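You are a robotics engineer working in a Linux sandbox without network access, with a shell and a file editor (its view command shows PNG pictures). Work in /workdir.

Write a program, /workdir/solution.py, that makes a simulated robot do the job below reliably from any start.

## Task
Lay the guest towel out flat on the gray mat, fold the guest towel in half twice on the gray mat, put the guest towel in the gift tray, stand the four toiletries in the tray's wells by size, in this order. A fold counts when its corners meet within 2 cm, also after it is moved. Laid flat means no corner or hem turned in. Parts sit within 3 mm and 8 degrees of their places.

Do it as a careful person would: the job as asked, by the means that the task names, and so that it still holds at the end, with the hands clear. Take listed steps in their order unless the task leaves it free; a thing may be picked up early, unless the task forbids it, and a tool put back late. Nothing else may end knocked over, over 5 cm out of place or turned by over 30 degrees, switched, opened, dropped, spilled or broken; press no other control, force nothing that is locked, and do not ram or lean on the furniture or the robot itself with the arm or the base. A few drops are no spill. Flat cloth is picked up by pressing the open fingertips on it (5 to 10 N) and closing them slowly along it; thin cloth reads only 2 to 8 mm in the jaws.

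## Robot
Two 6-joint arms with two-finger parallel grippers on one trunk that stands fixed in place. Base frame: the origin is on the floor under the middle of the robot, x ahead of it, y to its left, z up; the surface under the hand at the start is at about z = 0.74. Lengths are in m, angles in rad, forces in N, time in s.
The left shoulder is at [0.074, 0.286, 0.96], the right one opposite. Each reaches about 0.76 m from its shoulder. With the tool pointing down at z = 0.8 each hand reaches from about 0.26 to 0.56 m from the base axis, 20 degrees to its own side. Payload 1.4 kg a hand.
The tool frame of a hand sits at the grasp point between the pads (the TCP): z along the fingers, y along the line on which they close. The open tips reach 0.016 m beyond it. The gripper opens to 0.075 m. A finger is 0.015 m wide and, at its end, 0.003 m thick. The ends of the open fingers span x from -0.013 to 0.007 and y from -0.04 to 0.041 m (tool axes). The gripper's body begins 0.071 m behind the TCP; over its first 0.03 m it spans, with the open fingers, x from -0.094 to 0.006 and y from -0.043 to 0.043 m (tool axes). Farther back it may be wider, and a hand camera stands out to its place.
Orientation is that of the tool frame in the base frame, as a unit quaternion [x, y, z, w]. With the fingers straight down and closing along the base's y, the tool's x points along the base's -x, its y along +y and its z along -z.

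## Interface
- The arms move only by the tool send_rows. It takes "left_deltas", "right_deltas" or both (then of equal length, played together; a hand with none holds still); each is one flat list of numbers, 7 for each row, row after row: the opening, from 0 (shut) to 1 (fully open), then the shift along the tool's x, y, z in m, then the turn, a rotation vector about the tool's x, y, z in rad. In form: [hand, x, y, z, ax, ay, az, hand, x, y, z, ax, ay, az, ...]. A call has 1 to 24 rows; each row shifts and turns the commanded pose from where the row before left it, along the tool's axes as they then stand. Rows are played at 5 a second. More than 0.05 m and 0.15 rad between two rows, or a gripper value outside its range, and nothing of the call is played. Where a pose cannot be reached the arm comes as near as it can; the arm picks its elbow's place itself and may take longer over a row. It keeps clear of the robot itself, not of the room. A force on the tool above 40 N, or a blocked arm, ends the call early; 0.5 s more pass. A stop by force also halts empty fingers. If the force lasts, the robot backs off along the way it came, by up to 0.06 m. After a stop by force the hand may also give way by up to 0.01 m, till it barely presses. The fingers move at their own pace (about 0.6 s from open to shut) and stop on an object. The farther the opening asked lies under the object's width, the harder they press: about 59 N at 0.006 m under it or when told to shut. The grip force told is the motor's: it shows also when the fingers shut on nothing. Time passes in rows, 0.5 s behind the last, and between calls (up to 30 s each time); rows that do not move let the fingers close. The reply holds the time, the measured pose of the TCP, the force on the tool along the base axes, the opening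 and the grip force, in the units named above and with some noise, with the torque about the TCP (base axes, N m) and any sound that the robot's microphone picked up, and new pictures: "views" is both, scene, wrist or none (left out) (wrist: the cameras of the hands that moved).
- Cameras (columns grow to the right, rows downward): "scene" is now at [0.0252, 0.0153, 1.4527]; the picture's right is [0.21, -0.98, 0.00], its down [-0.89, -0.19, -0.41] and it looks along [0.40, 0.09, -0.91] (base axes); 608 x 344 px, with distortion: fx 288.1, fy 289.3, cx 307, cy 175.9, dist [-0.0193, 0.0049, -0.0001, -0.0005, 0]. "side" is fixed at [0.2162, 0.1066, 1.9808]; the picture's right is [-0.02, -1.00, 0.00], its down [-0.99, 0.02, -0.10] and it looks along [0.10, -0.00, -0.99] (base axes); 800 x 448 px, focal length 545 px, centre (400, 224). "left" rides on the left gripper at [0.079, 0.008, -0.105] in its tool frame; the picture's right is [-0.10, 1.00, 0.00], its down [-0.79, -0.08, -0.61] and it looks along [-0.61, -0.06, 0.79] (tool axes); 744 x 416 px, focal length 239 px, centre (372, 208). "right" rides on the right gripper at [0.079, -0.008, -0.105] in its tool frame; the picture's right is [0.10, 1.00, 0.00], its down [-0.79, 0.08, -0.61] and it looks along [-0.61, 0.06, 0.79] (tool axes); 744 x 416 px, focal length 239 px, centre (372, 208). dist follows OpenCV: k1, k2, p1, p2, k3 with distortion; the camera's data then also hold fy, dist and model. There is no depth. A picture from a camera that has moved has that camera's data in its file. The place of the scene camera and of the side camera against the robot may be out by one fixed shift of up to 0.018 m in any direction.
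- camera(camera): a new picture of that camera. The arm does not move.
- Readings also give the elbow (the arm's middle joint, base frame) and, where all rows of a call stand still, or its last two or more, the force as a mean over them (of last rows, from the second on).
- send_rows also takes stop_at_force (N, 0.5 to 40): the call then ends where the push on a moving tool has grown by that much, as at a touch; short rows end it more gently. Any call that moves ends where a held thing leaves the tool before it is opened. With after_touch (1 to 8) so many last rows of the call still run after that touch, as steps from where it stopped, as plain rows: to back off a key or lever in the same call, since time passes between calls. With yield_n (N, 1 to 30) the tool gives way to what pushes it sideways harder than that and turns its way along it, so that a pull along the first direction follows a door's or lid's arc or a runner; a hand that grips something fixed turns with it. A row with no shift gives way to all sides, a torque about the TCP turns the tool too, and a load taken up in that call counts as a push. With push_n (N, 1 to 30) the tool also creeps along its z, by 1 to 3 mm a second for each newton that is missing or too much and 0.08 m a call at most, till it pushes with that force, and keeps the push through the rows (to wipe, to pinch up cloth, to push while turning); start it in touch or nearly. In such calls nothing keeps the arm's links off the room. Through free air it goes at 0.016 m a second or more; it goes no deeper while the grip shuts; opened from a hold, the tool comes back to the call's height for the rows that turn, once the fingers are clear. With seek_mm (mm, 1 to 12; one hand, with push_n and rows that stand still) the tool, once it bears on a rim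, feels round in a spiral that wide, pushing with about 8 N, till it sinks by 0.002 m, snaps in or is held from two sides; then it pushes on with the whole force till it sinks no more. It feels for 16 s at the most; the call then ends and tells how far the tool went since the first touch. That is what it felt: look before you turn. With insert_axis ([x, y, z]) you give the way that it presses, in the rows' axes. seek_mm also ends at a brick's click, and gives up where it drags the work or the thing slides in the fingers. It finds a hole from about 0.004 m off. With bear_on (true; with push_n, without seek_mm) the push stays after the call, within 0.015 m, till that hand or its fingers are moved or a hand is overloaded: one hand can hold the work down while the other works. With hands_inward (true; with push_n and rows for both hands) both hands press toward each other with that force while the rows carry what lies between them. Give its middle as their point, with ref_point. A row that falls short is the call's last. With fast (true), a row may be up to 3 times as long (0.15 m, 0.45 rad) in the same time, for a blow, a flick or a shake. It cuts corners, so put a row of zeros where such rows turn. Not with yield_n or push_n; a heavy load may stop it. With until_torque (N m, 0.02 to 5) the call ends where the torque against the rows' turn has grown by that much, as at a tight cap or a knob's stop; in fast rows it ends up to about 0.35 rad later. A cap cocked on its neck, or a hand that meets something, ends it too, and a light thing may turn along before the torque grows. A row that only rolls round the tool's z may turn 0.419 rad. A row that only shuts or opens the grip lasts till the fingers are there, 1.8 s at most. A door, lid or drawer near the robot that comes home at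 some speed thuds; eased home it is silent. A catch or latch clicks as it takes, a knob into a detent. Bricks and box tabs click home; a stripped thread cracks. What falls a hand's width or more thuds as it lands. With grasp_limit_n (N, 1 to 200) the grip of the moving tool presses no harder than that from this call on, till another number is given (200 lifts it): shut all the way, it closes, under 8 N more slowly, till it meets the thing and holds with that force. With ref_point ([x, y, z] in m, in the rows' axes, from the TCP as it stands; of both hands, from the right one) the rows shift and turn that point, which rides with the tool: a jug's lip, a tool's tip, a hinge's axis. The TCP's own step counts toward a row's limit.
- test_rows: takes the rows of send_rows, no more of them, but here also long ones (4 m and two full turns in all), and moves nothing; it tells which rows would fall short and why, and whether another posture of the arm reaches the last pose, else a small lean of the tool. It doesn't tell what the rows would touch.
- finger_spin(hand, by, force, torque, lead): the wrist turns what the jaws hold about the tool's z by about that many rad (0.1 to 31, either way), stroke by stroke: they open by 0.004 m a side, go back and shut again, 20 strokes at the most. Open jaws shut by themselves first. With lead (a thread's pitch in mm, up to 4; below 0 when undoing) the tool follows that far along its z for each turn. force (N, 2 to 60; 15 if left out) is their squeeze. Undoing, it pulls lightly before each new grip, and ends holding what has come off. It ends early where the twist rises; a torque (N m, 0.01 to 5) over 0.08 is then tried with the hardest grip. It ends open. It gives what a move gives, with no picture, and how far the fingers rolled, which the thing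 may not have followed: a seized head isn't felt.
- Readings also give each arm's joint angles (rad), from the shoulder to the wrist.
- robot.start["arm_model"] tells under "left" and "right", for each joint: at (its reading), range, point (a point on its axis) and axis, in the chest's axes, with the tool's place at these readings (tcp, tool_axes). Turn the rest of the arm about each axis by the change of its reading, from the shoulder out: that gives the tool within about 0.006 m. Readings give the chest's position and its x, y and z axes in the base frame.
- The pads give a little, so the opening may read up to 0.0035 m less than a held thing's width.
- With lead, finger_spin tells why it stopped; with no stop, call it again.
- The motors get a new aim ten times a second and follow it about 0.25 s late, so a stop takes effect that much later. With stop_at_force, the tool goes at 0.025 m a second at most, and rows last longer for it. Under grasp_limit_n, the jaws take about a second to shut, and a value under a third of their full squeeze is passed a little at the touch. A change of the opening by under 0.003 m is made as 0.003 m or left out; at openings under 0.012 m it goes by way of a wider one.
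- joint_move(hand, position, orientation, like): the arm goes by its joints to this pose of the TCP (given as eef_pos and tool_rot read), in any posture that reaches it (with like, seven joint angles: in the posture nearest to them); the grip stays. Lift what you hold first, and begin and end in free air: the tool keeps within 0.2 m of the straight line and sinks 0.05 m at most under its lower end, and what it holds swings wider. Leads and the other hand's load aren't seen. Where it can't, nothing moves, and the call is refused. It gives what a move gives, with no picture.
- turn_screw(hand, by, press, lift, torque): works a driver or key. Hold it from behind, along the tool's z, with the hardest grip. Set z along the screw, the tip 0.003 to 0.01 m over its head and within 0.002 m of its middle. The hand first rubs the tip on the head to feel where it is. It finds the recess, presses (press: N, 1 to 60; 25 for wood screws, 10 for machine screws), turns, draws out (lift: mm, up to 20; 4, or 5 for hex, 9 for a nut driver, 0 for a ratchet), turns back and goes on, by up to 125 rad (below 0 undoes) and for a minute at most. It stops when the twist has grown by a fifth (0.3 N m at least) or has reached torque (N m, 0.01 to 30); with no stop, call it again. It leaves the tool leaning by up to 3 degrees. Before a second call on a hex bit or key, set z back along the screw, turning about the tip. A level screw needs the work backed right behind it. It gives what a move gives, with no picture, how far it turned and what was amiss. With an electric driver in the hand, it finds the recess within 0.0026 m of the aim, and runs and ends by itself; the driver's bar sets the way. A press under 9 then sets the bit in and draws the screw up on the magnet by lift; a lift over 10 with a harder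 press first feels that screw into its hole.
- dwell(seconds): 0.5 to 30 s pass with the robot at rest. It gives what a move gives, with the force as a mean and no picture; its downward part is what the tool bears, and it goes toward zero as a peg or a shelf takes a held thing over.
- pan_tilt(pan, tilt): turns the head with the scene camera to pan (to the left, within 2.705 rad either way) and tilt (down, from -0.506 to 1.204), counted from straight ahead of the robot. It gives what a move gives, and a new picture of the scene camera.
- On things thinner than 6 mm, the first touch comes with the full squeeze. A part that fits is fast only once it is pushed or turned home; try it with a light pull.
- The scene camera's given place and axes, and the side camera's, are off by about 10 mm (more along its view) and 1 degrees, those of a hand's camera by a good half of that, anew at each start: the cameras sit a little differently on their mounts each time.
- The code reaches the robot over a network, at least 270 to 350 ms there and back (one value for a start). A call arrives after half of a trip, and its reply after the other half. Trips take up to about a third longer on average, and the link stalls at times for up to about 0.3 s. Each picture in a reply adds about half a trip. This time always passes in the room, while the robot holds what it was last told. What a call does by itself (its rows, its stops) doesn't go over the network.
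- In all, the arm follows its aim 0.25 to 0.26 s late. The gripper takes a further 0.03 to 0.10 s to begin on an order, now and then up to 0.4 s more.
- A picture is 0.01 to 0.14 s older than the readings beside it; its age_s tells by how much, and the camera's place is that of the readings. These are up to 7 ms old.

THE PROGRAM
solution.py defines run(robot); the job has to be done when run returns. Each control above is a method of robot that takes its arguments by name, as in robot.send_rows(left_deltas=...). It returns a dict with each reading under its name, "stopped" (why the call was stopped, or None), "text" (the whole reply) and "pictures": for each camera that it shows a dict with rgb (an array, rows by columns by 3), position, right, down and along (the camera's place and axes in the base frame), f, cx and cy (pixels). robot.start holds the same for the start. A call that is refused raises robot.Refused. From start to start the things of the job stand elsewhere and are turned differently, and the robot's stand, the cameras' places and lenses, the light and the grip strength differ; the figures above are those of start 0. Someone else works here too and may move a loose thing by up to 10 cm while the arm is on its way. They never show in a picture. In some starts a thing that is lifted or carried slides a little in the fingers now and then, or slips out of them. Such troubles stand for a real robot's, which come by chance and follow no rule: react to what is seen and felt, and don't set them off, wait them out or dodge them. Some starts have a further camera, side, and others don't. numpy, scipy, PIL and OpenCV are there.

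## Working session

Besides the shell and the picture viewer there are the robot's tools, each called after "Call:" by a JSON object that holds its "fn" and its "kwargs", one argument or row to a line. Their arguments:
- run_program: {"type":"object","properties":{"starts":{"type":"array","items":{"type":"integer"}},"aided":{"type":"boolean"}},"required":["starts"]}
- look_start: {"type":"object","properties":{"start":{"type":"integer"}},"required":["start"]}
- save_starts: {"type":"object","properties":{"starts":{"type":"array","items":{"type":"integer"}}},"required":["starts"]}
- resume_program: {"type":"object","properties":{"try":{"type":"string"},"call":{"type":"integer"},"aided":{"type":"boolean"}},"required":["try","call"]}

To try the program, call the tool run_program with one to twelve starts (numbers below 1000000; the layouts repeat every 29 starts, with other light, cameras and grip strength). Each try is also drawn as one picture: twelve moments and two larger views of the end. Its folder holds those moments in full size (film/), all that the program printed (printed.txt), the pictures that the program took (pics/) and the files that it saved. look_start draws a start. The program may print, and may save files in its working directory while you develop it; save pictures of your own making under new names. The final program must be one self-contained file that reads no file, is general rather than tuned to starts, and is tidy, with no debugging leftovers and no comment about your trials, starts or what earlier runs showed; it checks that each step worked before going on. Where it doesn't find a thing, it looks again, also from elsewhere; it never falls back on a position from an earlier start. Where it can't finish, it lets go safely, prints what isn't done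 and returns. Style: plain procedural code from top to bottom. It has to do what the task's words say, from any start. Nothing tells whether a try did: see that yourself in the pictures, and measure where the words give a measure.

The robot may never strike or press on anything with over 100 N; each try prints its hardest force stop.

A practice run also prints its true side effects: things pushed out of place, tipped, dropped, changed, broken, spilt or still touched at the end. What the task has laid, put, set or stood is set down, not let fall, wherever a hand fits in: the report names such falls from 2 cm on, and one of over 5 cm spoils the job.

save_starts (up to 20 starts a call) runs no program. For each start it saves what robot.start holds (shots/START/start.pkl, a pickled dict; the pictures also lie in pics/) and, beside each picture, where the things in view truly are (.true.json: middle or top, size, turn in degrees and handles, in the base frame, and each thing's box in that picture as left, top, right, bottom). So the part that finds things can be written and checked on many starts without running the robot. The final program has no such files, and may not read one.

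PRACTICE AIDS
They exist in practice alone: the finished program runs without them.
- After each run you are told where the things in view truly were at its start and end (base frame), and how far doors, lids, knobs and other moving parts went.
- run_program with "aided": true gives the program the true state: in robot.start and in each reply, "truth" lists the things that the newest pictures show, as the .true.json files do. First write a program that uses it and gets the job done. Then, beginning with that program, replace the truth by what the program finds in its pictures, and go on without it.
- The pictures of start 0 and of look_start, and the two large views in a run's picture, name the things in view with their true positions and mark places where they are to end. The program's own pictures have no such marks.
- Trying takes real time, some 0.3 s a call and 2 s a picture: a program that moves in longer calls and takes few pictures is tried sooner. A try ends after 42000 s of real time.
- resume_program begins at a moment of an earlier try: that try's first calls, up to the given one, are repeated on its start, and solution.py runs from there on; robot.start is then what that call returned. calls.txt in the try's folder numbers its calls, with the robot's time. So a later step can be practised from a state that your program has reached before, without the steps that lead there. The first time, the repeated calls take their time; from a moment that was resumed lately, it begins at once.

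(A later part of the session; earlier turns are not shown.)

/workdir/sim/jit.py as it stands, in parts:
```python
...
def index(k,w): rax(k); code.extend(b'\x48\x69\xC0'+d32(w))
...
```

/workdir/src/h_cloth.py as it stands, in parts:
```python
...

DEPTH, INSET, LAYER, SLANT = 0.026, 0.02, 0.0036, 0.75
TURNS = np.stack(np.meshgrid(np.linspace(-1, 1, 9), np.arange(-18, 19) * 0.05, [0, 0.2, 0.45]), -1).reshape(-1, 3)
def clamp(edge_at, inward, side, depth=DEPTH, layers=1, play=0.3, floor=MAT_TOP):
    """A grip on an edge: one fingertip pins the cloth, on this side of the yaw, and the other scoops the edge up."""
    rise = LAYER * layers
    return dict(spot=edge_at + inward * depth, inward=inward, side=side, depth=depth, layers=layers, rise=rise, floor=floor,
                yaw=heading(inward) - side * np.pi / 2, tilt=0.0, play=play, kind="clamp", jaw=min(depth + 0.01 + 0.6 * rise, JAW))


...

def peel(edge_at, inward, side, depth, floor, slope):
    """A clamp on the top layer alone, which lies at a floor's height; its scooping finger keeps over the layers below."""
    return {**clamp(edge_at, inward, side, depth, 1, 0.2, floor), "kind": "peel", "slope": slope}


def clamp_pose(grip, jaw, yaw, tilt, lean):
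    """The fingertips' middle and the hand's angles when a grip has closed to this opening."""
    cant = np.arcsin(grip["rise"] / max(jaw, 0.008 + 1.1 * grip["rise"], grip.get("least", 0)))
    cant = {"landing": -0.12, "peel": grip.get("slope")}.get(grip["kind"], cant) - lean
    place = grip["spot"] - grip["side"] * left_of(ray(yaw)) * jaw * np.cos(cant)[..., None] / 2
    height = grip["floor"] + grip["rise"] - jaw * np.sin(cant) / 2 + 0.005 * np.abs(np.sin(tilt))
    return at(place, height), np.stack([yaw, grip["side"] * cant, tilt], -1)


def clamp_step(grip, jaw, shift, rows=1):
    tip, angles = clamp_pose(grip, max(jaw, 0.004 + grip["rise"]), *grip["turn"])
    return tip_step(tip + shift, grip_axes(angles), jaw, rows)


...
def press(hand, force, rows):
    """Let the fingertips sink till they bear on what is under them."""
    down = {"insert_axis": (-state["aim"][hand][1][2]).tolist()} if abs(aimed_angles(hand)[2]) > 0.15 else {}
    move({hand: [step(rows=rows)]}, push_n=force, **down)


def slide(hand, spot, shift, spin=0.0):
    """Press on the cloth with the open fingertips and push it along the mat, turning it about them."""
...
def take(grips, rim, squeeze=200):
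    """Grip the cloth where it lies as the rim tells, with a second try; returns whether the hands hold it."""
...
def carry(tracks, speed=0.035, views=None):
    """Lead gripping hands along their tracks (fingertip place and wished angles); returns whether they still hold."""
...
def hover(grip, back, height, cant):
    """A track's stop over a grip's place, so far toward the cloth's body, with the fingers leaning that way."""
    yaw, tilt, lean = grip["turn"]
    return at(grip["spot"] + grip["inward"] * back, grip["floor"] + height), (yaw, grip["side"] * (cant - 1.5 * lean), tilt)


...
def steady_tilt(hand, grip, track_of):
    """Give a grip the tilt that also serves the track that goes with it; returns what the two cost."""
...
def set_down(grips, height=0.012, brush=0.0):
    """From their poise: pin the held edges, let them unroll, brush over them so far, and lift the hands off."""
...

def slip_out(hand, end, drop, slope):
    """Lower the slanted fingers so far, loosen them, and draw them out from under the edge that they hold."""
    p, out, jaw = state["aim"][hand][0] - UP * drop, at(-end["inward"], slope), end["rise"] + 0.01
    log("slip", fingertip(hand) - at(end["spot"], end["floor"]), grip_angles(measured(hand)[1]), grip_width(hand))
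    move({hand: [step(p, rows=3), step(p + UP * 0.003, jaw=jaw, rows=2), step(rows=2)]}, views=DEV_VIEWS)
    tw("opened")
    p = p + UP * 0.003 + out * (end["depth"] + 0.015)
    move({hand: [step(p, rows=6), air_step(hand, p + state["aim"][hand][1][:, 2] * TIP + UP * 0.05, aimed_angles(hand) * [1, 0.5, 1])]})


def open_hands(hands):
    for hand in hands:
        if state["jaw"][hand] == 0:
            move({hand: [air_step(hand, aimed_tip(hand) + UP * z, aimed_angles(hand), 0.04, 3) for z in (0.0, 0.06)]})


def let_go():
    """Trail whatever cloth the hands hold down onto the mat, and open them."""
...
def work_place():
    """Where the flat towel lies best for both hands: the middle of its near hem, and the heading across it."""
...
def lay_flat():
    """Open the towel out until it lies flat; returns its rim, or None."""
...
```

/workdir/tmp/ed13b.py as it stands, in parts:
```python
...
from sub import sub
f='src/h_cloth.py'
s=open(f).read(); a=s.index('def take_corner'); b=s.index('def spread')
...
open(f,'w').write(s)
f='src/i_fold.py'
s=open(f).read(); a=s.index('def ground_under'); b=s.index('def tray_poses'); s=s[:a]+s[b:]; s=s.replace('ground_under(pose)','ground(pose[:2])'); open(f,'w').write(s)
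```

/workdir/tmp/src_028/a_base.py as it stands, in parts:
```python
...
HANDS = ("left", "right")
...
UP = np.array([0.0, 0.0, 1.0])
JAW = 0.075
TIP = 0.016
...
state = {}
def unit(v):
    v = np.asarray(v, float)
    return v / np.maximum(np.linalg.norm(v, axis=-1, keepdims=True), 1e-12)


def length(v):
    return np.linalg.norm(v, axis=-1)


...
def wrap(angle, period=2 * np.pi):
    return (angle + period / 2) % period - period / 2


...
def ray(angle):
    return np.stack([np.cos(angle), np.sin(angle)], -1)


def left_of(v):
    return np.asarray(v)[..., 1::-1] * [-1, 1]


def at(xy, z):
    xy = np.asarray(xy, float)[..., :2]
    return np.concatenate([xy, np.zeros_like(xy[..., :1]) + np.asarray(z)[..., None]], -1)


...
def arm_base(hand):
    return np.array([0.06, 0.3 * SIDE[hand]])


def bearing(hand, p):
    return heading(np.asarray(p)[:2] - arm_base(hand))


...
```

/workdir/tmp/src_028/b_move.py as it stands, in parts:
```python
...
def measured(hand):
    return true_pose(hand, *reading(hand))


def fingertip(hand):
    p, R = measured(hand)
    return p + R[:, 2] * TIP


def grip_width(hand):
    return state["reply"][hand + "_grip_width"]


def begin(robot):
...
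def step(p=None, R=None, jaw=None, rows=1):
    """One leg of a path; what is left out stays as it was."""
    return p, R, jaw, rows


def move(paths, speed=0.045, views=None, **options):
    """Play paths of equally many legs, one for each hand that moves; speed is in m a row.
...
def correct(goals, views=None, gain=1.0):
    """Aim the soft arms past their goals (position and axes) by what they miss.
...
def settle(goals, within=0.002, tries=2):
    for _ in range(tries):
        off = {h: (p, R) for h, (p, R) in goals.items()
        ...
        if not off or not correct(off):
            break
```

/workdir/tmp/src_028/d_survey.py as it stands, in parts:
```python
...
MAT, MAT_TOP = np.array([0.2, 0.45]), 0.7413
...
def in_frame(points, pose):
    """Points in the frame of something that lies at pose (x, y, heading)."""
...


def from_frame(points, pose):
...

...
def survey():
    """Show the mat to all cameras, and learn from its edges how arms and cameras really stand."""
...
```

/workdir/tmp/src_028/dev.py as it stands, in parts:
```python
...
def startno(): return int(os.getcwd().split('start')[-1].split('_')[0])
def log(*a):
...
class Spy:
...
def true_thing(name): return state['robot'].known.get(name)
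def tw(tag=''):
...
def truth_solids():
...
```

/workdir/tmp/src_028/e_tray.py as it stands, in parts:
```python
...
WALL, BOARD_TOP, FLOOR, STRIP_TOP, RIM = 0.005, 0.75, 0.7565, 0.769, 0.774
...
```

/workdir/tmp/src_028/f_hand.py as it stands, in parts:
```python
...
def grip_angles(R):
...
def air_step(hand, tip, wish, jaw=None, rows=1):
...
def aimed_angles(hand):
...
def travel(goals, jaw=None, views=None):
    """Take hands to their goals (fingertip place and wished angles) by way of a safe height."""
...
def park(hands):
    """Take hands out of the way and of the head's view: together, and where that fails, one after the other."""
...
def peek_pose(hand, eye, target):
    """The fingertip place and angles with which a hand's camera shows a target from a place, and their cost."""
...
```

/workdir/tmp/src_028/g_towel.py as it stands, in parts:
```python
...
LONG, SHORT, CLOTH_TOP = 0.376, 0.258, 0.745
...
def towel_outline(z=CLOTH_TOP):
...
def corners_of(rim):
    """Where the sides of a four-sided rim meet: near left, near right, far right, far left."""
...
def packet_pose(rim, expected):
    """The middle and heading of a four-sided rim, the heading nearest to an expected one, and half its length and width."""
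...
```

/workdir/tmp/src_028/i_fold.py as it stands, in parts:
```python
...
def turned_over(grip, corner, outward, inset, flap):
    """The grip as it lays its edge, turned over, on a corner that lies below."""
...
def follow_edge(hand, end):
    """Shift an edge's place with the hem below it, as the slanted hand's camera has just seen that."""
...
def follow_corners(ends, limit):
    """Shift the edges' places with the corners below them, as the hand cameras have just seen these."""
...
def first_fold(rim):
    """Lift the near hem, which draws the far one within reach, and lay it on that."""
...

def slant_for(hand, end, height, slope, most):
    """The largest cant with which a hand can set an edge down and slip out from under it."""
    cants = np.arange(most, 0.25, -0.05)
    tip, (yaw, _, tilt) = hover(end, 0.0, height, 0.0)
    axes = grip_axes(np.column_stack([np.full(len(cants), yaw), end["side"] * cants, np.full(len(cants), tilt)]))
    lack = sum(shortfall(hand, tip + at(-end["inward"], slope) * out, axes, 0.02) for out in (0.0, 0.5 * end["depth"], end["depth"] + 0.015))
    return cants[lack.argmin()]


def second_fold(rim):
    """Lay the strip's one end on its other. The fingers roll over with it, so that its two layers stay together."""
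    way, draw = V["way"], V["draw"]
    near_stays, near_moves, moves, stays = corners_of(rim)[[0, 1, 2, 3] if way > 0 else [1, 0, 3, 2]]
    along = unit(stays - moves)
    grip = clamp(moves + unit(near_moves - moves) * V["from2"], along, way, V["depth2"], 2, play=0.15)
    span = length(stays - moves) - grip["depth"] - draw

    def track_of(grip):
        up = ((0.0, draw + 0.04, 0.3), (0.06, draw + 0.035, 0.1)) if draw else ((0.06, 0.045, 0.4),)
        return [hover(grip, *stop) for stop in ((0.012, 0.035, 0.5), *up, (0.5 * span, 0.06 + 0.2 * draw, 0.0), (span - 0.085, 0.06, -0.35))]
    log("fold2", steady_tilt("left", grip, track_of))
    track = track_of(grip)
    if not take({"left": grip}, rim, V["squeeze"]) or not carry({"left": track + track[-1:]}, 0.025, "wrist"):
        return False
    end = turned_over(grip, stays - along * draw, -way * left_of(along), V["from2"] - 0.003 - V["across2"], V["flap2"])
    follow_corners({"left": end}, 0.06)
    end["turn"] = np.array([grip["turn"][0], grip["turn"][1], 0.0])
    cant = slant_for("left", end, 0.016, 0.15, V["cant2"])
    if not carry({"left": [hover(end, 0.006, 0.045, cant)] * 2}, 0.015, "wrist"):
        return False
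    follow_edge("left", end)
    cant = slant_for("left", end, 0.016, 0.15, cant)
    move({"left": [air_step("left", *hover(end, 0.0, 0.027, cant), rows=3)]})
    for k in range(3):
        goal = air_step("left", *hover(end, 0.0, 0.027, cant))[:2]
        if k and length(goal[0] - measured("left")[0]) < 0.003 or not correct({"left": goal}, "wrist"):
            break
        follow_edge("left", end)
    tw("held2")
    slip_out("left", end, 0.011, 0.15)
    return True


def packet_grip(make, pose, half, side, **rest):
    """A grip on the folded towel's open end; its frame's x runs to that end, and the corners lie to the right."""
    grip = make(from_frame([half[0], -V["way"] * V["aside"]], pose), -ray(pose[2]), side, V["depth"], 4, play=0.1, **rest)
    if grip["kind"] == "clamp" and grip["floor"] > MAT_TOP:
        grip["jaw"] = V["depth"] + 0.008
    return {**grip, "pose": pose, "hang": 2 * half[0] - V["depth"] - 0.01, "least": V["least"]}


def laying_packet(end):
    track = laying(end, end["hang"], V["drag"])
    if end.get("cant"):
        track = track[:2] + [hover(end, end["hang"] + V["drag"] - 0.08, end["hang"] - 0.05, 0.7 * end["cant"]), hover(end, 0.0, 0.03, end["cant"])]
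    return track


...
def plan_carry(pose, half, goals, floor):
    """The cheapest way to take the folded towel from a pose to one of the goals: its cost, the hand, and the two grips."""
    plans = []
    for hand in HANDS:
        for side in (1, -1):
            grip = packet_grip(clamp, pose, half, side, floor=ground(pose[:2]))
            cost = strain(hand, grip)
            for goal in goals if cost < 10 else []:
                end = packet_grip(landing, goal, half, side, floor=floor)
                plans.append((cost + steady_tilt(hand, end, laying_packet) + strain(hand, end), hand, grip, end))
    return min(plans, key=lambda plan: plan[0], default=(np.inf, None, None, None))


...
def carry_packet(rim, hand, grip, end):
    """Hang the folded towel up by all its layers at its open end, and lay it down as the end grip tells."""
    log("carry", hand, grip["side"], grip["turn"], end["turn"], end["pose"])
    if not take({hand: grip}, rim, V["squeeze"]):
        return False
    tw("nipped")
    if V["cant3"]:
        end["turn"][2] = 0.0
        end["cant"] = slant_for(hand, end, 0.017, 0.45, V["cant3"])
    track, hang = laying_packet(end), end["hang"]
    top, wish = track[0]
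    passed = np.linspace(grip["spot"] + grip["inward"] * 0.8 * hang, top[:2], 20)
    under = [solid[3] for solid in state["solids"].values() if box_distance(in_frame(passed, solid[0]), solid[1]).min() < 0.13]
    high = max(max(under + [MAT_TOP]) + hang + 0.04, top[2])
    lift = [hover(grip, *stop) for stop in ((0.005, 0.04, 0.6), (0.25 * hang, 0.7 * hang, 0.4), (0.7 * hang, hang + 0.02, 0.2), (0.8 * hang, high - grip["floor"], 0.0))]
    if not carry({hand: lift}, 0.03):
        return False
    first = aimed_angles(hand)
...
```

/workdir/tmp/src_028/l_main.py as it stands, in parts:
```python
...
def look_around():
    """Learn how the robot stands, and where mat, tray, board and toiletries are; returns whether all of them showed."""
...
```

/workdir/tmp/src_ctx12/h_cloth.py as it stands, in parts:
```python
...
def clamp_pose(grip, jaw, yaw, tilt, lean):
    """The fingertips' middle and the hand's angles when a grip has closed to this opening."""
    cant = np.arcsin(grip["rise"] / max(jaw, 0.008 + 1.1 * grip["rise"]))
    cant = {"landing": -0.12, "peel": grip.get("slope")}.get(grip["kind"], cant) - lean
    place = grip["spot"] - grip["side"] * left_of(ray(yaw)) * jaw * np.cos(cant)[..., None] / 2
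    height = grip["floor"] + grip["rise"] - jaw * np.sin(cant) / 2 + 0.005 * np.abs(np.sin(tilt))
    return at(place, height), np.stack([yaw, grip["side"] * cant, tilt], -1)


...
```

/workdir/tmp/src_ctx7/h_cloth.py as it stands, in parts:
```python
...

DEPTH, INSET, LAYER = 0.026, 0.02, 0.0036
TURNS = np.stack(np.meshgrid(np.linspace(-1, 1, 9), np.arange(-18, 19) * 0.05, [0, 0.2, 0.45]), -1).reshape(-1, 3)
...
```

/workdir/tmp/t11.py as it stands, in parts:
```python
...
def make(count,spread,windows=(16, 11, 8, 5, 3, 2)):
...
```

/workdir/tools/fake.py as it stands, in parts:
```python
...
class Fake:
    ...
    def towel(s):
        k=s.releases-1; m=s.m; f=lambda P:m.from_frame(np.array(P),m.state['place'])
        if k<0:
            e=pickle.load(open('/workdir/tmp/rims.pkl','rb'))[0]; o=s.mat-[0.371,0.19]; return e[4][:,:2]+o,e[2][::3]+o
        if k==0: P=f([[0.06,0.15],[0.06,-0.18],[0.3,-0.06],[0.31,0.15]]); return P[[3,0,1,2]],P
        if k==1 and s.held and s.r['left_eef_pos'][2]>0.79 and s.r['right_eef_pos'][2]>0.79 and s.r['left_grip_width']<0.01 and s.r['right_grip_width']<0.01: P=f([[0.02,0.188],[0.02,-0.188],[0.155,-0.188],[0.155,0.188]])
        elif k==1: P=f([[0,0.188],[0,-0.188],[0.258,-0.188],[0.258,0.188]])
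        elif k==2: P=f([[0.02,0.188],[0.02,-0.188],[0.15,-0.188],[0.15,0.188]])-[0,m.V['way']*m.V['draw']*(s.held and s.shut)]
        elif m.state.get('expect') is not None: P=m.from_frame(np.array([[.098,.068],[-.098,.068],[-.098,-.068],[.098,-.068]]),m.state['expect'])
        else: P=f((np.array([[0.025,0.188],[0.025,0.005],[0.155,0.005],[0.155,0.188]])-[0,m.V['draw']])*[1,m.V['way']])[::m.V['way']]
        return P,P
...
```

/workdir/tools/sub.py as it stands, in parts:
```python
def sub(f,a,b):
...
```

```bash
cd /workdir && cat tools/sub.py && cat > tmp/e1.py <<'E'
import sys,re; sys.path.insert(0,'tools')
from sub import sub
def cut(f,a,b,new):
    s=open(f).read(); i=s.index(a); j=s.index(b,i) if b else len(s); open(f,'w').write(s[:i]+new+s[j:])
H,I='src/h_cloth.py','src/i_fold.py'
cut(H,'def slip_out','def open_hands','''def slip_out(hand, end, drop, slope, jaw):
    """Lower the slanted fingers so far, raise the upper one, and draw them out from under the edge that they hold."""
    p, R = state["aim"][hand]
    log("slip", fingertip(hand) - at(end["spot"], end["floor"]), grip_angles(measured(hand)[1]), grip_width(hand))
    loose = p - UP * drop + R[:, 1] * np.sign(R[2, 1]) * (jaw - grip_width(hand)) / 2
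    move({hand: [step(p - UP * drop, rows=3), step(loose, jaw=jaw, rows=3), step(rows=2)]}, views=DEV_VIEWS)
    tw("opened")
    p = loose + at(-end["inward"], slope) * (end["depth"] + 0.015)
    move({hand: [step(p, rows=7), air_step(hand, p + R[:, 2] * TIP + UP * 0.05, aimed_angles(hand) * [1, 0.5, 1])]})


def pat(hand, spot, yaw, top):
    """Press the cloth down around a spot with the fingertips."""
    if travel({hand: (at(spot, top + 0.025), (bearing(hand, spot) + wrap(yaw - bearing(hand, spot), np.pi), 0, 0))}, 0.028):
        press(hand, 6.5, 16)
        move({hand: [step(state["aim"][hand][0] + UP * z, rows=2) for z in (0.02, 0.07)]})


''')
cut(H,'def peel','def clamp_pose','')
sub(H,'{"landing": -0.12, "peel": grip.get("slope")}.get(grip["kind"], cant) - lean','(-0.12 if grip["kind"] == "landing" else cant) - lean')
sub(H,'max(jaw, 0.008 + 1.1 * grip["rise"], grip.get("least", 0))','max(jaw, 0.008 + 1.1 * grip["rise"])')
sub(H,'DEPTH, INSET, LAYER, SLANT = 0.026, 0.02, 0.0036, 0.75','DEPTH, INSET, LAYER = 0.026, 0.02, 0.0036')
sub(I,'def slant_for(hand, end, height, slope, most):','def slant_for(hand, end, height, slope, most, jaw):')
sub(I,'axes, 0.02) for out','axes, jaw) for out')
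cut(I,'def second_fold','def laying_packet','''def second_fold(rim):
    """Lay the strip's left end on its right one. The fingers roll over with it, so that its two layers stay together."""
    _, near_moves, moves, stays = corners_of(rim)[[1, 0, 3, 2]]
    along = unit(stays - moves)
    grip = clamp(moves + unit(near_moves - moves) * V["from2"], along, -1, V["depth2"], 2, play=0.15)
    flap = V["depth2"] - 0.01
    radius, high = (length(stays - moves) - grip["depth"] - flap) / 2, LONG / 2 - grip["depth"] + V["high2"]

    def track_of(grip):
        arc = ((0.7, 0.4), (1.1, 0.2), (1.5, 0.0), (1.85, -0.2), (2.15, -0.35))
        return [hover(grip, 0.012, 0.035, 0.5)] + [hover(grip, radius * (1 - np.cos(a)), high * np.sin(a), cant) for a, cant in arc]
    log("fold2", steady_tilt("left", grip, track_of))
    track = track_of(grip)
    if not take({"left": grip}, rim, V["squeeze"]) or not carry({"left": track + track[-1:]}, 0.025, "wrist"):
        return False
    end = turned_over(grip, stays, left_of(along), V["from2"] - 0.003 - V["across2"], flap)
    follow_corners({"left": end}, 0.08)
    end["turn"] = np.array([grip["turn"][0], grip["turn"][1], 0.0])
    cant = slant_for("left", end, 0.016, 0.15, V["cant2"], V["jaw2"])
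    if not carry({"left": [hover(end, 0.025, 0.075, 0.45)] * 2}, 0.015, "wrist"):
        return False
    follow_corners({"left": end}, 0.03)
    if not carry({"left": [hover(end, 0.004, 0.045, cant)] * 2}, 0.015, "wrist"):
        return False
    follow_edge("left", end)
    cant = slant_for("left", end, 0.016, 0.15, cant, V["jaw2"])
    move({"left": [air_step("left", *hover(end, 0.0, 0.027, cant), rows=3)]})
    for k in range(3):
        goal = air_step("left", *hover(end, 0.0, 0.027, cant))[:2]
        if k and length(goal[0] - measured("left")[0]) < 0.003 or not correct({"left": goal}, "wrist"):
            break
        follow_edge("left", end)
    tw("held2")
    slip_out("left", end, 0.011, 0.15, V["jaw2"])
    return True


def packet_grip(make, pose, half, side, **rest):
    """A grip on the folded towel's open end; its frame's x runs to that end, and the corners lie to the left."""
    askew, inset, depth = V["how"][:3]
    grip = make(from_frame(half - [0, inset], pose), -ray(pose[2] + askew), side, depth, 4, play=0.1, **rest)
    if grip["kind"] == "clamp" and grip["floor"] > MAT_TOP:
        grip["jaw"] = depth + 0.008
    return {**grip, "pose": pose, "hang": (2 * half - [0, inset]) @ ray(askew) - depth - 0.01}


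''')
cut(I,'    if V["cant3"]:\n        end["turn"]','    track, hang','''    if V["how"][3] == "slip":
        end["turn"][2] = 0.0
        end["cant"] = slant_for(hand, end, 0.022, 0.45, V["cant3"], V["jaw3"])
''')
cut(I,'    if V["cant3"]:\n        settle',None,'''    if V["how"][3] == "slip":
        settle({hand: air_step(hand, *track[-1])[:2]}, 0.004, 1)
        slip_out(hand, end, 0.013, 0.45, V["jaw3"])
        return True
    end["kind"] = "clamp"
    move({hand: [clamp_step(end, 0.0, UP * 0.012, 3)]})
    settle({hand: clamp_step(end, 0.0, UP * 0.012)[:2]}, 0.003, 1)
    set_down({hand: end}, 0.012, V["brush3"])
    return True
''')
sub(I,'    for hand in HANDS:\n        for side in (1, -1):\n            grip = packet_grip(clamp, pose, half, side, floor','    for hand in V["hands"]:\n        for side in (1, -1):\n            grip = packet_grip(clamp, pose, half, side, floor')
E
python3 tmp/e1.py && cat > src/x15.py <<'E'

DEV_VIEWS,DEV_SCENE,DEV_BOTH=None,None,'wrist'
def now(): return state['reply']['time_s']
def fake(): return 'fake' in os.getcwd()
def after(tag,z):
    park(HANDS); rim,shown=towel_outline(z); return rim,tw(tag)
def look_packet(tag,heading_,order,tray=False):
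    rim,c=after(tag,0.772 if tray else 0.757); pose,half=packet_pose(rim,heading_); log('packet',pose,half)
    return rim,pose,half,c[order][:,:2]
def peek_packet(pose,half,tray,hands=HANDS):
    e,h=ray(pose[2]),left_of(ray(pose[2])); z=(FLOOR if tray else MAT_TOP)+0.014; m=from_frame(half-0.01,pose); used=None
    for name,a,b,up in [('top',0.02,0.02,0.16),('diag',0.06,0.06,0.13)]:
        opts=[(peek_pose(k,at(m+e*a+h*b,z+up+more),at(m,z)),k,more) for k in hands for more in (0,0.03) if length(m-arm_base(k))<0.68 and used in (None,k)]
        (goal,cost),k,more=min(opts,key=lambda o:o[0][1]+20*o[2]+2*length(m-arm_base(o[1])))
        log('peek',name,k,more,round(cost,2),goal[1])
        if cost<3: used=k; travel({k:goal},JAW,'wrist'); tw(name+'4')
def span(c): return length(c[:,None]-c).max()
HOWS=[(0.0,0.027,0.05,'slip'),(0.6,0.005,0.062,'pin'),(0.0,0.045,0.05,'slip'),(0.0,0.027,0.05,'pin'),(0.6,0.005,0.062,'slip'),(0.3,0.015,0.062,'slip')]
def run(robot):
    global V,DEV_VIEWS
    n=startno(); robot=Spy(robot); begin(robot); v=n//29%12; state['late']=620
    V=dict(way=-1,cant2=0.9,pre=dict(left=0.0,right=0.0),squeeze=12,from2=0.027,cant3=0.75,jaw2=0.022,jaw3=0.036,hands=['left'],
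           inset=0.02,flap1=dict(left=0.040,right=0.039),across2=-0.003,drag=0.01,brush3=0.0,end=700)
    if fake(): survey(); truth_solids()
    else: log('survey',look_around(),state.get('mat'),state.get('tray'),true_thing('gift tray'),state['solids'].get('board'),true_thing('black prep board'))
    state['place']=work_place(); log('place',state['place']); k=v
    for cycle in range(3):
        V.update(depth2=(0.035,0.05,0.05)[(v+cycle)%3],high2=(-0.025,0.005)[(v//3+cycle)%2]); log(V)
        state['fine']=False; DEV_VIEWS=None; state['robot'].robot_reset=True
        if now()>V['end']-170: return
        rim=lay_flat()
        if rim is None: return
        log('FLAT'); DEV_VIEWS='wrist'
        if not first_fold(rim): log('MISS'); let_go(); continue
        rim,c=after('fold1',0.749); y=np.argsort(c[:,1]); R=y[:2][np.argsort(c[y[:2],2])]; L=y[2:][np.argsort(c[y[2:],2])]; order=[L[0],L[1],R[1],R[0]][::-1]
        if fake(): order=[3,3,2,2]
        if not second_fold(rim): log('MISS'); let_go(); continue
        state['expect']=None; state['fine']=True
        rim,pose,half,c=look_packet('fold2',-np.pi/2,order); peek_packet(pose,half,False,['left'])
        for op in range(5):
            if now()>V['end'] and not fake() or span(c)>0.05 and not fake(): break
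            V['how']=HOWS[k%6]; k+=1; log('how',V['how'])
            goal=np.append(from_frame([0.115,0.02],state['place']),state['place'][2]-np.pi/2-0.25-0.8*V['how'][0])
            cost,hand,grip,end=plan_carry(pose,half,[goal],MAT_TOP); log('op mat',cost)
            if cost>1.5:
                state['expect']=goal; log('op slide',goal)
                slide('left',pose[:2],goal[:2]-pose[:2],wrap(goal[2]-pose[2]))
                rim,pose,half,c=look_packet('after slide',goal[2],order); log('lies',pose-goal)
                cost,hand,grip,end=plan_carry(pose,half,[goal],MAT_TOP); log('op mat',cost)
            if cost>12: break
            if not carry_packet(rim,hand,grip,end): log('MISS'); let_go(); end=grip
            state['expect']=end['pose']
            rim,pose,half,c=look_packet('after mat',end['pose'][2],order); log('lies',in_frame(pose,end['pose']),wrap(pose[2]-end['pose'][2]))
            if span(c)>0.06 and not fake(): break
            pat('left',from_frame(half-[0.032,0.034],pose),pose[2],0.775)
            peek_packet(pose,half,False,['left'])
            rim,pose,half,c=look_packet('after pat',pose[2],order)
        if fake(): return
E
sed -i "s/m.V\['draw'\]/0.0/g" tools/fake.py
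tools/build.sh a_base b_move c_see d_survey e_tray f_hand g_towel h_cloth i_fold j_things k_wells l_main dev x15 && python3 tools/undef.py; PAT='op |slip|fold2|MISS|peek' python3 tools/fake.py 2088 2120 2>&1 | cut -c1-170
```

```text
def sub(f,a,b):
    s=open(f).read(); assert s.count(a)==1,(f,a,s.count(a)); open(f,'w').write(s.replace(a,b))
2295 solution.py
undefined set() unused {'stand_toiletries', 'next_job', 'note', 'restore', '__init__', 'handy_pose', 'rec', '__getattr__'}
2088 ok sim 445 calls 165 real 8
[120] fold2 0.0
[145] slip [-0.     -0.0002  0.027 ] [-0.0051  0.45    0.    ] 0.005
[154] peek top left 0 0.35 [ 1.2967 -0.     -0.1   ]
[158] peek diag left 0.03 0.34 [ 1.276 -0.     0.   ]
[160] how (0.0, 0.027, 0.05, 'slip')
[160] op mat inf
[160] op slide [ 0.3701  0.2707 -1.8214]
[177] op mat 0.0008843098235104652
[202] slip [ 0.   -0.    0.03] [-0.2507  0.75    0.    ] 0.005
[220] peek top left 0 0.37 [ 1.3406 -0.     -0.1   ]
[224] peek diag left 0 0.74 [ 1.4113 -0.      0.3   ]
[230] op mat 0.0748769765168472
[275] peek top left 0 0.05 [ 0.9486 -0.     -0.1   ]
[278] peek diag left 0 0.17 [ 1.2587 -0.      0.3   ]
[284] how (0.0, 0.045, 0.05, 'slip')
[284] op mat 0.04567786530301779
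[309] slip [ 0.   -0.    0.03] [-0.2507  0.75    0.    ] 0.005
[328] peek top left 0 0.37 [ 1.3406 -0.     -0.1   ]
[332] peek diag left 0 0.74 [ 1.4113 -0.      0.3   ]
[338] op mat 0.0008843098235104652
2120 ok sim 423 calls 160 real 7
[121] fold2 0.0
[146] slip [0.     0.0012 0.027 ] [-0.0013  0.7     0.    ] 0.005
[155] peek top left 0 0.14 [ 1.4605 -0.     -0.1   ]
[158] peek diag left 0.03 0.17 [1.4183 0.3    0.    ]
[161] op mat 0.3070415260612528
[206] peek top left 0 0.05 [ 0.8846 -0.     -0.1   ]
[209] peek diag left 0 0.13 [ 1.4546 -0.      0.3   ]
[215] how (0.0, 0.045, 0.05, 'slip')
[215] op mat 0.09462567408115473
[240] slip [ 0.   -0.    0.03] [-0.2498  0.75    0.    ] 0.005
[258] peek top left 0 0.05 [ 1.3971 -0.     -0.1   ]
[261] peek diag left 0 0.27 [ 1.5888 -0.      0.3   ]
[266] op mat 0.04401104990508556
[311] peek top left 0 0.05 [ 1.3971 -0.     -0.1   ]
[313] peek diag left 0 0.27 [ 1.5888 -0.      0.3   ]
[319] how (0.6, 0.005, 0.062, 'slip')
[319] op mat 0.04839201215719862
[346] slip [ 0.   -0.    0.03] [-0.1298  0.75    0.    ] 0.005
[364] peek top left 0 0.05 [ 0.8846 -0.     -0.1   ]
[366] peek diag left 0 0.13 [ 1.4546 -0.      0.3   ]
```

```bash
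cd /workdir && python3 -c "print([2088+29*v+l for v,l in enumerate([0,2,3,5,7,8,9,11,14,16,17,19])])"; rm -rf tmp/src_029; cp -r src tmp/src_029
```

```text
[2088, 2119, 2149, 2180, 2211, 2241, 2271, 2302, 2334, 2365, 2395, 2426]
```

Call:
{"fn": "run_program", "kwargs": {
  "starts": [2088,2119,2149,2180,2211,2241,2271,2302,2334,2365,2395,2426],
  "aided": true
}}

```text
start 2088: the program ran to its end; ended at 652 s after 250 calls; force stops 0; side effects: none; picture: runs/029_start2088/film.png
truly, at the start (base frame, m): guest towel middle [0.393, 0.382, 0.761], its own corners [[0.353, 0.488, 0.743], [0.325, 0.331, 0.743], [0.294, 0.279, 0.743], [0.407, 0.476, 0.787]], 31% lying open; gray mat top [0.371, 0.19, 0.74], turned -90.0 degrees; gift tray top [0.401, -0.074, 0.755], turned -90.0 degrees; gift tray middle [0.401, -0.11, 0.762], turned -90.0 degrees; hand cream pot middle [0.233, -0.092, 0.774], turned -90.0 degrees; rose oil vial middle [0.233, -0.218, 0.785], turned -90.0 degrees; bath salts tube middle [0.244, -0.005, 0.779], turned 74.0 degrees; balm stick middle [0.233, -0.16, 0.783], turned -90.0 degrees; black prep board middle [0.361, -0.11, 0.745], turned -90.0 degrees
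truly, at the end (base frame, m): guest towel middle [0.354, 0.316, 0.755], its own corners [[0.452, 0.397, 0.747], [0.269, 0.272, 0.743], [0.327, 0.292, 0.75], [0.308, 0.136, 0.752]], 43% lying open; gray mat top [0.371, 0.19, 0.74], turned -90.0 degrees; gift tray top [0.401, -0.074, 0.755], turned -90.0 degrees; gift tray middle [0.401, -0.11, 0.762], turned -90.0 degrees; hand cream pot middle [0.233, -0.092, 0.774], turned -90.0 degrees; rose oil vial middle [0.233, -0.218, 0.785], turned -90.0 degrees; bath salts tube middle [0.244, -0.005, 0.779], turned 74.0 degrees; balm stick middle [0.233, -0.16, 0.783], turned -90.0 degrees; black prep board middle [0.361, -0.11, 0.745], turned -90.0 degrees

start 2119: the program ran to its end; ended at 663 s after 263 calls; force stops 1, the hardest at 41 N; side effects: none; picture: runs/029_start2119/film.png
truly, at the start (base frame, m): guest towel middle [0.443, 0.432, 0.761], its own corners [[0.403, 0.538, 0.743], [0.375, 0.381, 0.743], [0.344, 0.329, 0.743], [0.457, 0.526, 0.787]], 31% lying open; gray mat top [0.421, 0.24, 0.74], turned -90.0 degrees; gift tray top [0.454, 0.001, 0.755], turned -93.0 degrees; gift tray middle [0.453, -0.035, 0.762], turned -93.0 degrees; hand cream pot middle [0.286, -0.009, 0.774], turned -93.0 degrees; rose oil vial middle [0.271, -0.156, 0.785], turned -179.0 degrees; bath salts tube middle [0.29, 0.071, 0.779], turned -93.0 degrees; balm stick middle [0.275, -0.064, 0.783], turned -49.0 degrees; black prep board middle [0.413, -0.033, 0.745], turned -93.0 degrees
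truly, at the end (base frame, m): guest towel middle [0.32, 0.318, 0.752], its own corners [[0.319, 0.38, 0.743], [0.37, 0.483, 0.743], [0.305, 0.203, 0.747], [0.287, 0.256, 0.743]], 43% lying open; gray mat top [0.421, 0.24, 0.74], turned -90.0 degrees; gift tray top [0.454, 0.001, 0.755], turned -93.0 degrees; gift tray middle [0.453, -0.035, 0.762], turned -93.0 degrees; hand cream pot middle [0.286, -0.009, 0.774], turned -93.0 degrees; rose oil vial middle [0.271, -0.156, 0.785], turned -179.0 degrees; bath salts tube middle [0.29, 0.071, 0.779], turned -93.0 degrees; balm stick middle [0.275, -0.064, 0.783], turned -49.0 degrees

start 2149: the program ran to its end; ended at 636 s after 247 calls; force stops 0; side effects: none; picture: runs/029_start2149/film.png
truly, at the start (base frame, m): guest towel middle [0.443, 0.432, 0.761], its own corners [[0.403, 0.538, 0.743], [0.375, 0.381, 0.743], [0.344, 0.329, 0.743], [0.457, 0.526, 0.787]], 31% lying open; gray mat top [0.421, 0.24, 0.74], turned -90.0 degrees; gift tray top [0.452, -0.006, 0.755], turned -87.0 degrees; gift tray middle [0.454, -0.042, 0.762], turned -87.0 degrees; hand cream pot middle [0.285, -0.033, 0.774], turned -87.0 degrees; rose oil vial middle [0.292, -0.159, 0.785], turned -87.0 degrees; bath salts tube middle [0.281, 0.047, 0.779], turned -87.0 degrees; balm stick middle [0.298, -0.115, 0.783], turned 85.0 degrees; black prep board middle [0.414, -0.044, 0.745], turned -87.0 degrees
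truly, at the end (base frame, m): guest towel middle [0.345, 0.326, 0.753], its own corners [[0.195, 0.253, 0.743], [0.406, 0.195, 0.743], [0.333, 0.51, 0.745], [0.36, 0.357, 0.749]], 46% lying open; gray mat top [0.421, 0.24, 0.74], turned -90.0 degrees; gift tray top [0.452, -0.006, 0.755], turned -87.0 degrees; gift tray middle [0.454, -0.042, 0.762], turned -87.0 degrees; hand cream pot middle [0.285, -0.033, 0.774], turned -87.0 degrees; rose oil vial middle [0.292, -0.159, 0.785], turned -87.0 degrees; bath salts tube middle [0.281, 0.047, 0.779], turned -87.0 degrees; balm stick middle [0.298, -0.115, 0.783], turned 85.0 degrees

start 2180: the program ran to its end; ended at 804 s after 302 calls; force stops 0; side effects: none; picture: runs/029_start2180/film.png
truly, at the start (base frame, m): guest towel middle [0.443, 0.482, 0.761], its own corners [[0.403, 0.588, 0.743], [0.375, 0.431, 0.743], [0.344, 0.379, 0.743], [0.457, 0.576, 0.787]], 31% lying open; gray mat top [0.421, 0.29, 0.74], turned -90.0 degrees; gift tray top [0.447, 0.031, 0.755], turned -90.0 degrees; gift tray middle [0.447, -0.005, 0.762], turned -90.0 degrees; hand cream pot middle [0.279, 0.012, 0.774], turned -90.0 degrees; rose oil vial middle [0.28, -0.114, 0.785], turned -90.0 degrees; bath salts tube middle [0.279, 0.092, 0.779], turned -90.0 degrees; balm stick middle [0.279, -0.056, 0.783], turned -90.0 degrees; black prep board middle [0.407, -0.005, 0.745], turned -90.0 degrees
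truly, at the end (base frame, m): guest towel middle [0.364, 0.28, 0.754], its own corners [[0.425, 0.204, 0.762], [0.426, 0.18, 0.746], [0.418, 0.197, 0.747], [0.413, 0.192, 0.743]], 29% lying open; gray mat top [0.421, 0.29, 0.74], turned -90.0 degrees; gift tray top [0.447, 0.031, 0.755], turned -90.0 degrees; gift tray middle [0.447, -0.005, 0.762], turned -90.0 degrees; hand cream pot middle [0.279, 0.012, 0.774], turned -90.0 degrees; rose oil vial middle [0.28, -0.114, 0.785], turned -90.0 degrees; bath salts tube middle [0.279, 0.092, 0.779], turned -90.0 degrees; balm stick middle [0.28, -0.056, 0.783], turned -90.0 degrees; black prep board middle [0.407, -0.005, 0.745], turned -90.0 degrees

start 2211: the program ran to its end; ended at 644 s after 251 calls; force stops 0; side effects: none; picture: runs/029_start2211/film.png
truly, at the start (base frame, m): guest towel middle [0.393, 0.382, 0.761], its own corners [[0.353, 0.488, 0.743], [0.325, 0.331, 0.743], [0.294, 0.279, 0.743], [0.407, 0.476, 0.787]], 31% lying open; gray mat top [0.371, 0.19, 0.74], turned -90.0 degrees; gift tray top [0.401, -0.074, 0.755], turned -90.0 degrees; gift tray middle [0.401, -0.11, 0.762], turned -90.0 degrees; hand cream pot middle [0.233, -0.092, 0.774], turned -90.0 degrees; rose oil vial middle [0.233, -0.218, 0.785], turned -90.0 degrees; bath salts tube middle [0.233, -0.012, 0.779], turned -90.0 degrees; balm stick middle [0.233, -0.16, 0.783], turned -90.0 degrees; black prep board middle [0.361, -0.11, 0.745], turned -90.0 degrees
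truly, at the end (base frame, m): guest towel middle [0.349, 0.241, 0.752], its own corners [[0.283, 0.449, 0.75], [0.407, 0.377, 0.743], [0.32, 0.031, 0.743], [0.311, 0.09, 0.744]], 48% lying open; gray mat top [0.371, 0.19, 0.74], turned -90.0 degrees; gift tray top [0.401, -0.074, 0.755], turned -90.0 degrees; gift tray middle [0.401, -0.11, 0.762], turned -90.0 degrees; hand cream pot middle [0.233, -0.092, 0.774], turned -90.0 degrees; rose oil vial middle [0.233, -0.218, 0.785], turned -90.0 degrees; bath salts tube middle [0.233, -0.012, 0.779], turned -90.0 degrees; balm stick middle [0.233, -0.16, 0.783], turned -90.0 degrees; black prep board middle [0.361, -0.11, 0.745], turned -90.0 degrees

start 2241: the program ran to its end; ended at 654 s after 254 calls; force stops 0; side effects: none; picture: runs/029_start2241/film.png
truly, at the start (base frame, m): guest towel middle [0.393, 0.482, 0.761], its own corners [[0.353, 0.588, 0.743], [0.325, 0.432, 0.743], [0.294, 0.379, 0.743], [0.407, 0.576, 0.787]], 31% lying open; gray mat top [0.371, 0.29, 0.74], turned -90.0 degrees; gift tray top [0.401, 0.026, 0.755], turned -90.0 degrees; gift tray middle [0.401, -0.01, 0.762], turned -90.0 degrees; hand cream pot middle [0.233, 0.008, 0.774], turned -90.0 degrees; rose oil vial middle [0.233, -0.118, 0.785], turned -90.0 degrees; bath salts tube middle [0.233, 0.088, 0.779], turned -90.0 degrees; balm stick middle [0.233, -0.06, 0.783], turned -90.0 degrees; black prep board middle [0.361, -0.01, 0.745], turned -90.0 degrees
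truly, at the end (base frame, m): guest towel middle [0.341, 0.367, 0.752], its own corners [[0.355, 0.383, 0.743], [0.244, 0.178, 0.749], [0.473, 0.439, 0.743], [0.437, 0.531, 0.743]], 55% lying open; gray mat top [0.371, 0.29, 0.74], turned -90.0 degrees; gift tray top [0.401, 0.026, 0.755], turned -90.0 degrees; gift tray middle [0.401, -0.01, 0.762], turned -90.0 degrees; hand cream pot middle [0.233, 0.008, 0.774], turned -90.0 degrees; rose oil vial middle [0.233, -0.118, 0.785], turned -90.0 degrees; bath salts tube middle [0.233, 0.088, 0.779], turned -90.0 degrees; balm stick middle [0.233, -0.06, 0.783], turned -90.0 degrees

start 2271: the program ran to its end; ended at 650 s after 254 calls; force stops 0; side effects: none; picture: runs/029_start2271/film.png
truly, at the start (base frame, m): guest towel middle [0.393, 0.382, 0.761], its own corners [[0.353, 0.488, 0.743], [0.325, 0.332, 0.743], [0.294, 0.279, 0.743], [0.407, 0.476, 0.787]], 31% lying open; gray mat top [0.371, 0.19, 0.74], turned -90.0 degrees; gift tray top [0.401, -0.074, 0.755], turned -90.0 degrees; gift tray middle [0.401, -0.11, 0.762], turned -90.0 degrees; hand cream pot middle [0.233, -0.092, 0.774], turned -90.0 degrees; rose oil vial middle [0.233, -0.218, 0.785], turned -90.0 degrees; bath salts tube middle [0.233, -0.012, 0.779], turned -90.0 degrees; balm stick middle [0.249, -0.165, 0.783], turned -114.0 degrees; black prep board middle [0.361, -0.11, 0.745], turned -90.0 degrees
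truly, at the end (base frame, m): guest towel middle [0.311, 0.254, 0.747], its own corners [[0.356, 0.448, 0.747], [0.376, 0.429, 0.757], [0.348, 0.061, 0.746], [0.376, 0.079, 0.746]], 52% lying open; gray mat top [0.371, 0.19, 0.74], turned -90.0 degrees; gift tray top [0.401, -0.074, 0.755], turned -90.0 degrees; gift tray middle [0.401, -0.11, 0.762], turned -90.0 degrees; hand cream pot middle [0.233, -0.092, 0.774], turned -90.0 degrees; rose oil vial middle [0.233, -0.218, 0.785], turned -90.0 degrees; bath salts tube middle [0.233, -0.012, 0.779], turned -90.0 degrees; balm stick middle [0.249, -0.165, 0.783], turned -114.0 degrees; black prep board middle [0.361, -0.11, 0.745], turned -90.0 degrees

start 2302: the program ran to its end; ended at 554 s after 216 calls; force stops 0; side effects: none; picture: runs/029_start2302/film.png
truly, at the start (base frame, m): guest towel middle [0.493, 0.432, 0.761], its own corners [[0.453, 0.538, 0.743], [0.425, 0.382, 0.743], [0.394, 0.329, 0.743], [0.507, 0.526, 0.787]], 31% lying open; gray mat top [0.471, 0.24, 0.74], turned -90.0 degrees; gift tray top [0.501, -0.024, 0.755], turned -90.0 degrees; gift tray middle [0.501, -0.06, 0.762], turned -90.0 degrees; hand cream pot middle [0.333, -0.042, 0.774], turned -90.0 degrees; rose oil vial middle [0.333, -0.168, 0.785], turned -90.0 degrees; bath salts tube middle [0.343, 0.068, 0.779], turned -117.0 degrees; balm stick middle [0.334, -0.094, 0.783], turned 22.0 degrees; black prep board middle [0.461, -0.06, 0.745], turned -90.0 degrees
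truly, at the end (base frame, m): guest towel middle [0.413, 0.343, 0.752], its own corners [[0.407, 0.246, 0.761], [0.369, 0.244, 0.749], [0.383, 0.241, 0.743], [0.41, 0.235, 0.744]], 29% lying open; gray mat top [0.471, 0.24, 0.74], turned -90.0 degrees; gift tray top [0.501, -0.024, 0.755], turned -90.0 degrees; gift tray middle [0.501, -0.06, 0.762], turned -90.0 degrees; hand cream pot middle [0.333, -0.042, 0.774], turned -90.0 degrees; rose oil vial middle [0.333, -0.168, 0.785], turned -90.0 degrees; bath salts tube middle [0.343, 0.068, 0.779], turned -117.0 degrees; balm stick middle [0.334, -0.094, 0.783], turned 22.0 degrees

start 2334: the program ran to its end; ended at 725 s after 269 calls; force stops 0; side effects: none; picture: runs/029_start2334/film.png
truly, at the start (base frame, m): guest towel middle [0.443, 0.482, 0.761], its own corners [[0.403, 0.588, 0.743], [0.375, 0.431, 0.743], [0.344, 0.379, 0.743], [0.457, 0.576, 0.787]], 31% lying open; gray mat top [0.421, 0.29, 0.74], turned -90.0 degrees; gift tray top [0.451, 0.026, 0.755], turned -90.0 degrees; gift tray middle [0.451, -0.01, 0.762], turned -90.0 degrees; hand cream pot middle [0.292, 0.015, 0.774], turned -178.0 degrees; rose oil vial middle [0.297, -0.131, 0.785], turned -155.0 degrees; bath salts tube middle [0.283, 0.088, 0.779], turned -90.0 degrees; balm stick middle [0.3, -0.06, 0.783], turned 150.0 degrees; black prep board middle [0.411, -0.01, 0.745], turned -90.0 degrees
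truly, at the end (base frame, m): guest towel middle [0.359, 0.238, 0.753], its own corners [[0.411, 0.13, 0.743], [0.418, 0.139, 0.763], [0.411, 0.157, 0.743], [0.4, 0.155, 0.748]], 28% lying open; gray mat top [0.421, 0.29, 0.74], turned -90.0 degrees; gift tray top [0.451, 0.026, 0.755], turned -90.0 degrees; gift tray middle [0.451, -0.01, 0.762], turned -90.0 degrees; hand cream pot middle [0.292, 0.015, 0.774], turned -178.0 degrees; rose oil vial middle [0.297, -0.131, 0.785], turned -155.0 degrees; bath salts tube middle [0.283, 0.088, 0.779], turned -90.0 degrees; balm stick middle [0.3, -0.06, 0.783], turned 150.0 degrees; black prep board middle [0.411, -0.01, 0.745], turned -90.0 degrees

start 2365: the program ran to its end; ended at 625 s after 243 calls; force stops 0; side effects: none; picture: runs/029_start2365/film.png
truly, at the start (base frame, m): guest towel middle [0.443, 0.332, 0.761], its own corners [[0.403, 0.438, 0.743], [0.375, 0.282, 0.743], [0.344, 0.229, 0.743], [0.457, 0.426, 0.787]], 31% lying open; gray mat top [0.421, 0.14, 0.74], turned -90.0 degrees; gift tray top [0.526, -0.099, 0.755], turned -178.0 degrees; gift tray middle [0.49, -0.101, 0.762], turned -178.0 degrees; hand cream pot middle [0.279, -0.139, 0.774], turned -88.0 degrees; rose oil vial middle [0.337, -0.276, 0.785], turned -114.0 degrees; bath salts tube middle [0.276, -0.059, 0.779], turned -88.0 degrees; balm stick middle [0.391, -0.261, 0.783], turned -110.0 degrees; black prep board middle [0.407, -0.153, 0.745], turned -88.0 degrees
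truly, at the end (base frame, m): guest towel middle [0.318, 0.293, 0.747], its own corners [[0.212, 0.09, 0.749], [0.328, 0.274, 0.743], [0.383, 0.334, 0.749], [0.513, 0.309, 0.743]], 64% lying open; gray mat top [0.421, 0.14, 0.74], turned -90.0 degrees; gift tray top [0.526, -0.099, 0.755], turned -178.0 degrees; gift tray middle [0.49, -0.101, 0.762], turned -178.0 degrees; hand cream pot middle [0.279, -0.139, 0.774], turned -88.0 degrees; rose oil vial middle [0.337, -0.276, 0.785], turned -114.0 degrees; bath salts tube middle [0.276, -0.059, 0.779], turned -88.0 degrees; balm stick middle [0.391, -0.261, 0.783], turned -110.0 degrees; black prep board middle [0.407, -0.153, 0.745], turned -88.0 degrees

start 2395: the program ran to its end; ended at 670 s after 254 calls; force stops 1, the hardest at 42 N; side effects: none; picture: runs/029_start2395/film.png
truly, at the start (base frame, m): guest towel middle [0.493, 0.432, 0.761], its own corners [[0.453, 0.538, 0.743], [0.425, 0.381, 0.743], [0.394, 0.329, 0.743], [0.507, 0.526, 0.787]], 31% lying open; gray mat top [0.471, 0.24, 0.74], turned -90.0 degrees; gift tray top [0.494, -0.022, 0.755], turned -90.0 degrees; gift tray middle [0.494, -0.058, 0.762], turned -90.0 degrees; hand cream pot middle [0.326, -0.04, 0.774], turned -90.0 degrees; rose oil vial middle [0.343, -0.172, 0.785], turned 101.0 degrees; bath salts tube middle [0.326, 0.04, 0.779], turned -90.0 degrees; balm stick middle [0.327, -0.108, 0.783], turned -90.0 degrees; black prep board middle [0.454, -0.058, 0.745], turned -90.0 degrees
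truly, at the end (base frame, m): guest towel middle [0.351, 0.302, 0.753], its own corners [[0.274, 0.501, 0.763], [0.372, 0.395, 0.743], [0.303, 0.118, 0.745], [0.284, 0.237, 0.748]], 37% lying open; gray mat top [0.471, 0.24, 0.74], turned -90.0 degrees; gift tray top [0.494, -0.022, 0.755], turned -90.0 degrees; gift tray middle [0.494, -0.058, 0.762], turned -90.0 degrees; hand cream pot middle [0.326, -0.04, 0.774], turned -90.0 degrees; rose oil vial middle [0.343, -0.172, 0.785], turned 101.0 degrees; bath salts tube middle [0.326, 0.04, 0.779], turned -90.0 degrees; balm stick middle [0.327, -0.108, 0.783], turned -90.0 degrees

start 2426: the program ran to its end; ended at 641 s after 249 calls; force stops 0; side effects: none; picture: runs/029_start2426/film.png
truly, at the start (base frame, m): guest towel middle [0.493, 0.432, 0.761], its own corners [[0.453, 0.538, 0.743], [0.425, 0.381, 0.743], [0.394, 0.329, 0.743], [0.507, 0.526, 0.787]], 31% lying open; gray mat top [0.471, 0.24, 0.74], turned -90.0 degrees; gift tray top [0.494, -0.005, 0.755], turned -89.0 degrees; gift tray middle [0.494, -0.041, 0.762], turned -89.0 degrees; hand cream pot middle [0.326, -0.026, 0.774], turned -89.0 degrees; rose oil vial middle [0.328, -0.152, 0.785], turned -89.0 degrees; bath salts tube middle [0.325, 0.054, 0.779], turned -89.0 degrees; balm stick middle [0.327, -0.079, 0.783], turned 152.0 degrees; black prep board middle [0.454, -0.042, 0.745], turned -89.0 degrees
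truly, at the end (base frame, m): guest towel middle [0.387, 0.335, 0.753], its own corners [[0.314, 0.143, 0.754], [0.285, 0.395, 0.744], [0.377, 0.291, 0.743], [0.541, 0.421, 0.743]], 43% lying open; gray mat top [0.471, 0.24, 0.74], turned -90.0 degrees; gift tray top [0.494, -0.005, 0.755], turned -89.0 degrees; gift tray middle [0.494, -0.041, 0.762], turned -89.0 degrees; hand cream pot middle [0.326, -0.026, 0.774], turned -89.0 degrees; rose oil vial middle [0.328, -0.152, 0.785], turned -89.0 degrees; bath salts tube middle [0.325, 0.054, 0.779], turned -89.0 degrees; balm stick middle [0.327, -0.079, 0.783], turned 152.0 degrees
```

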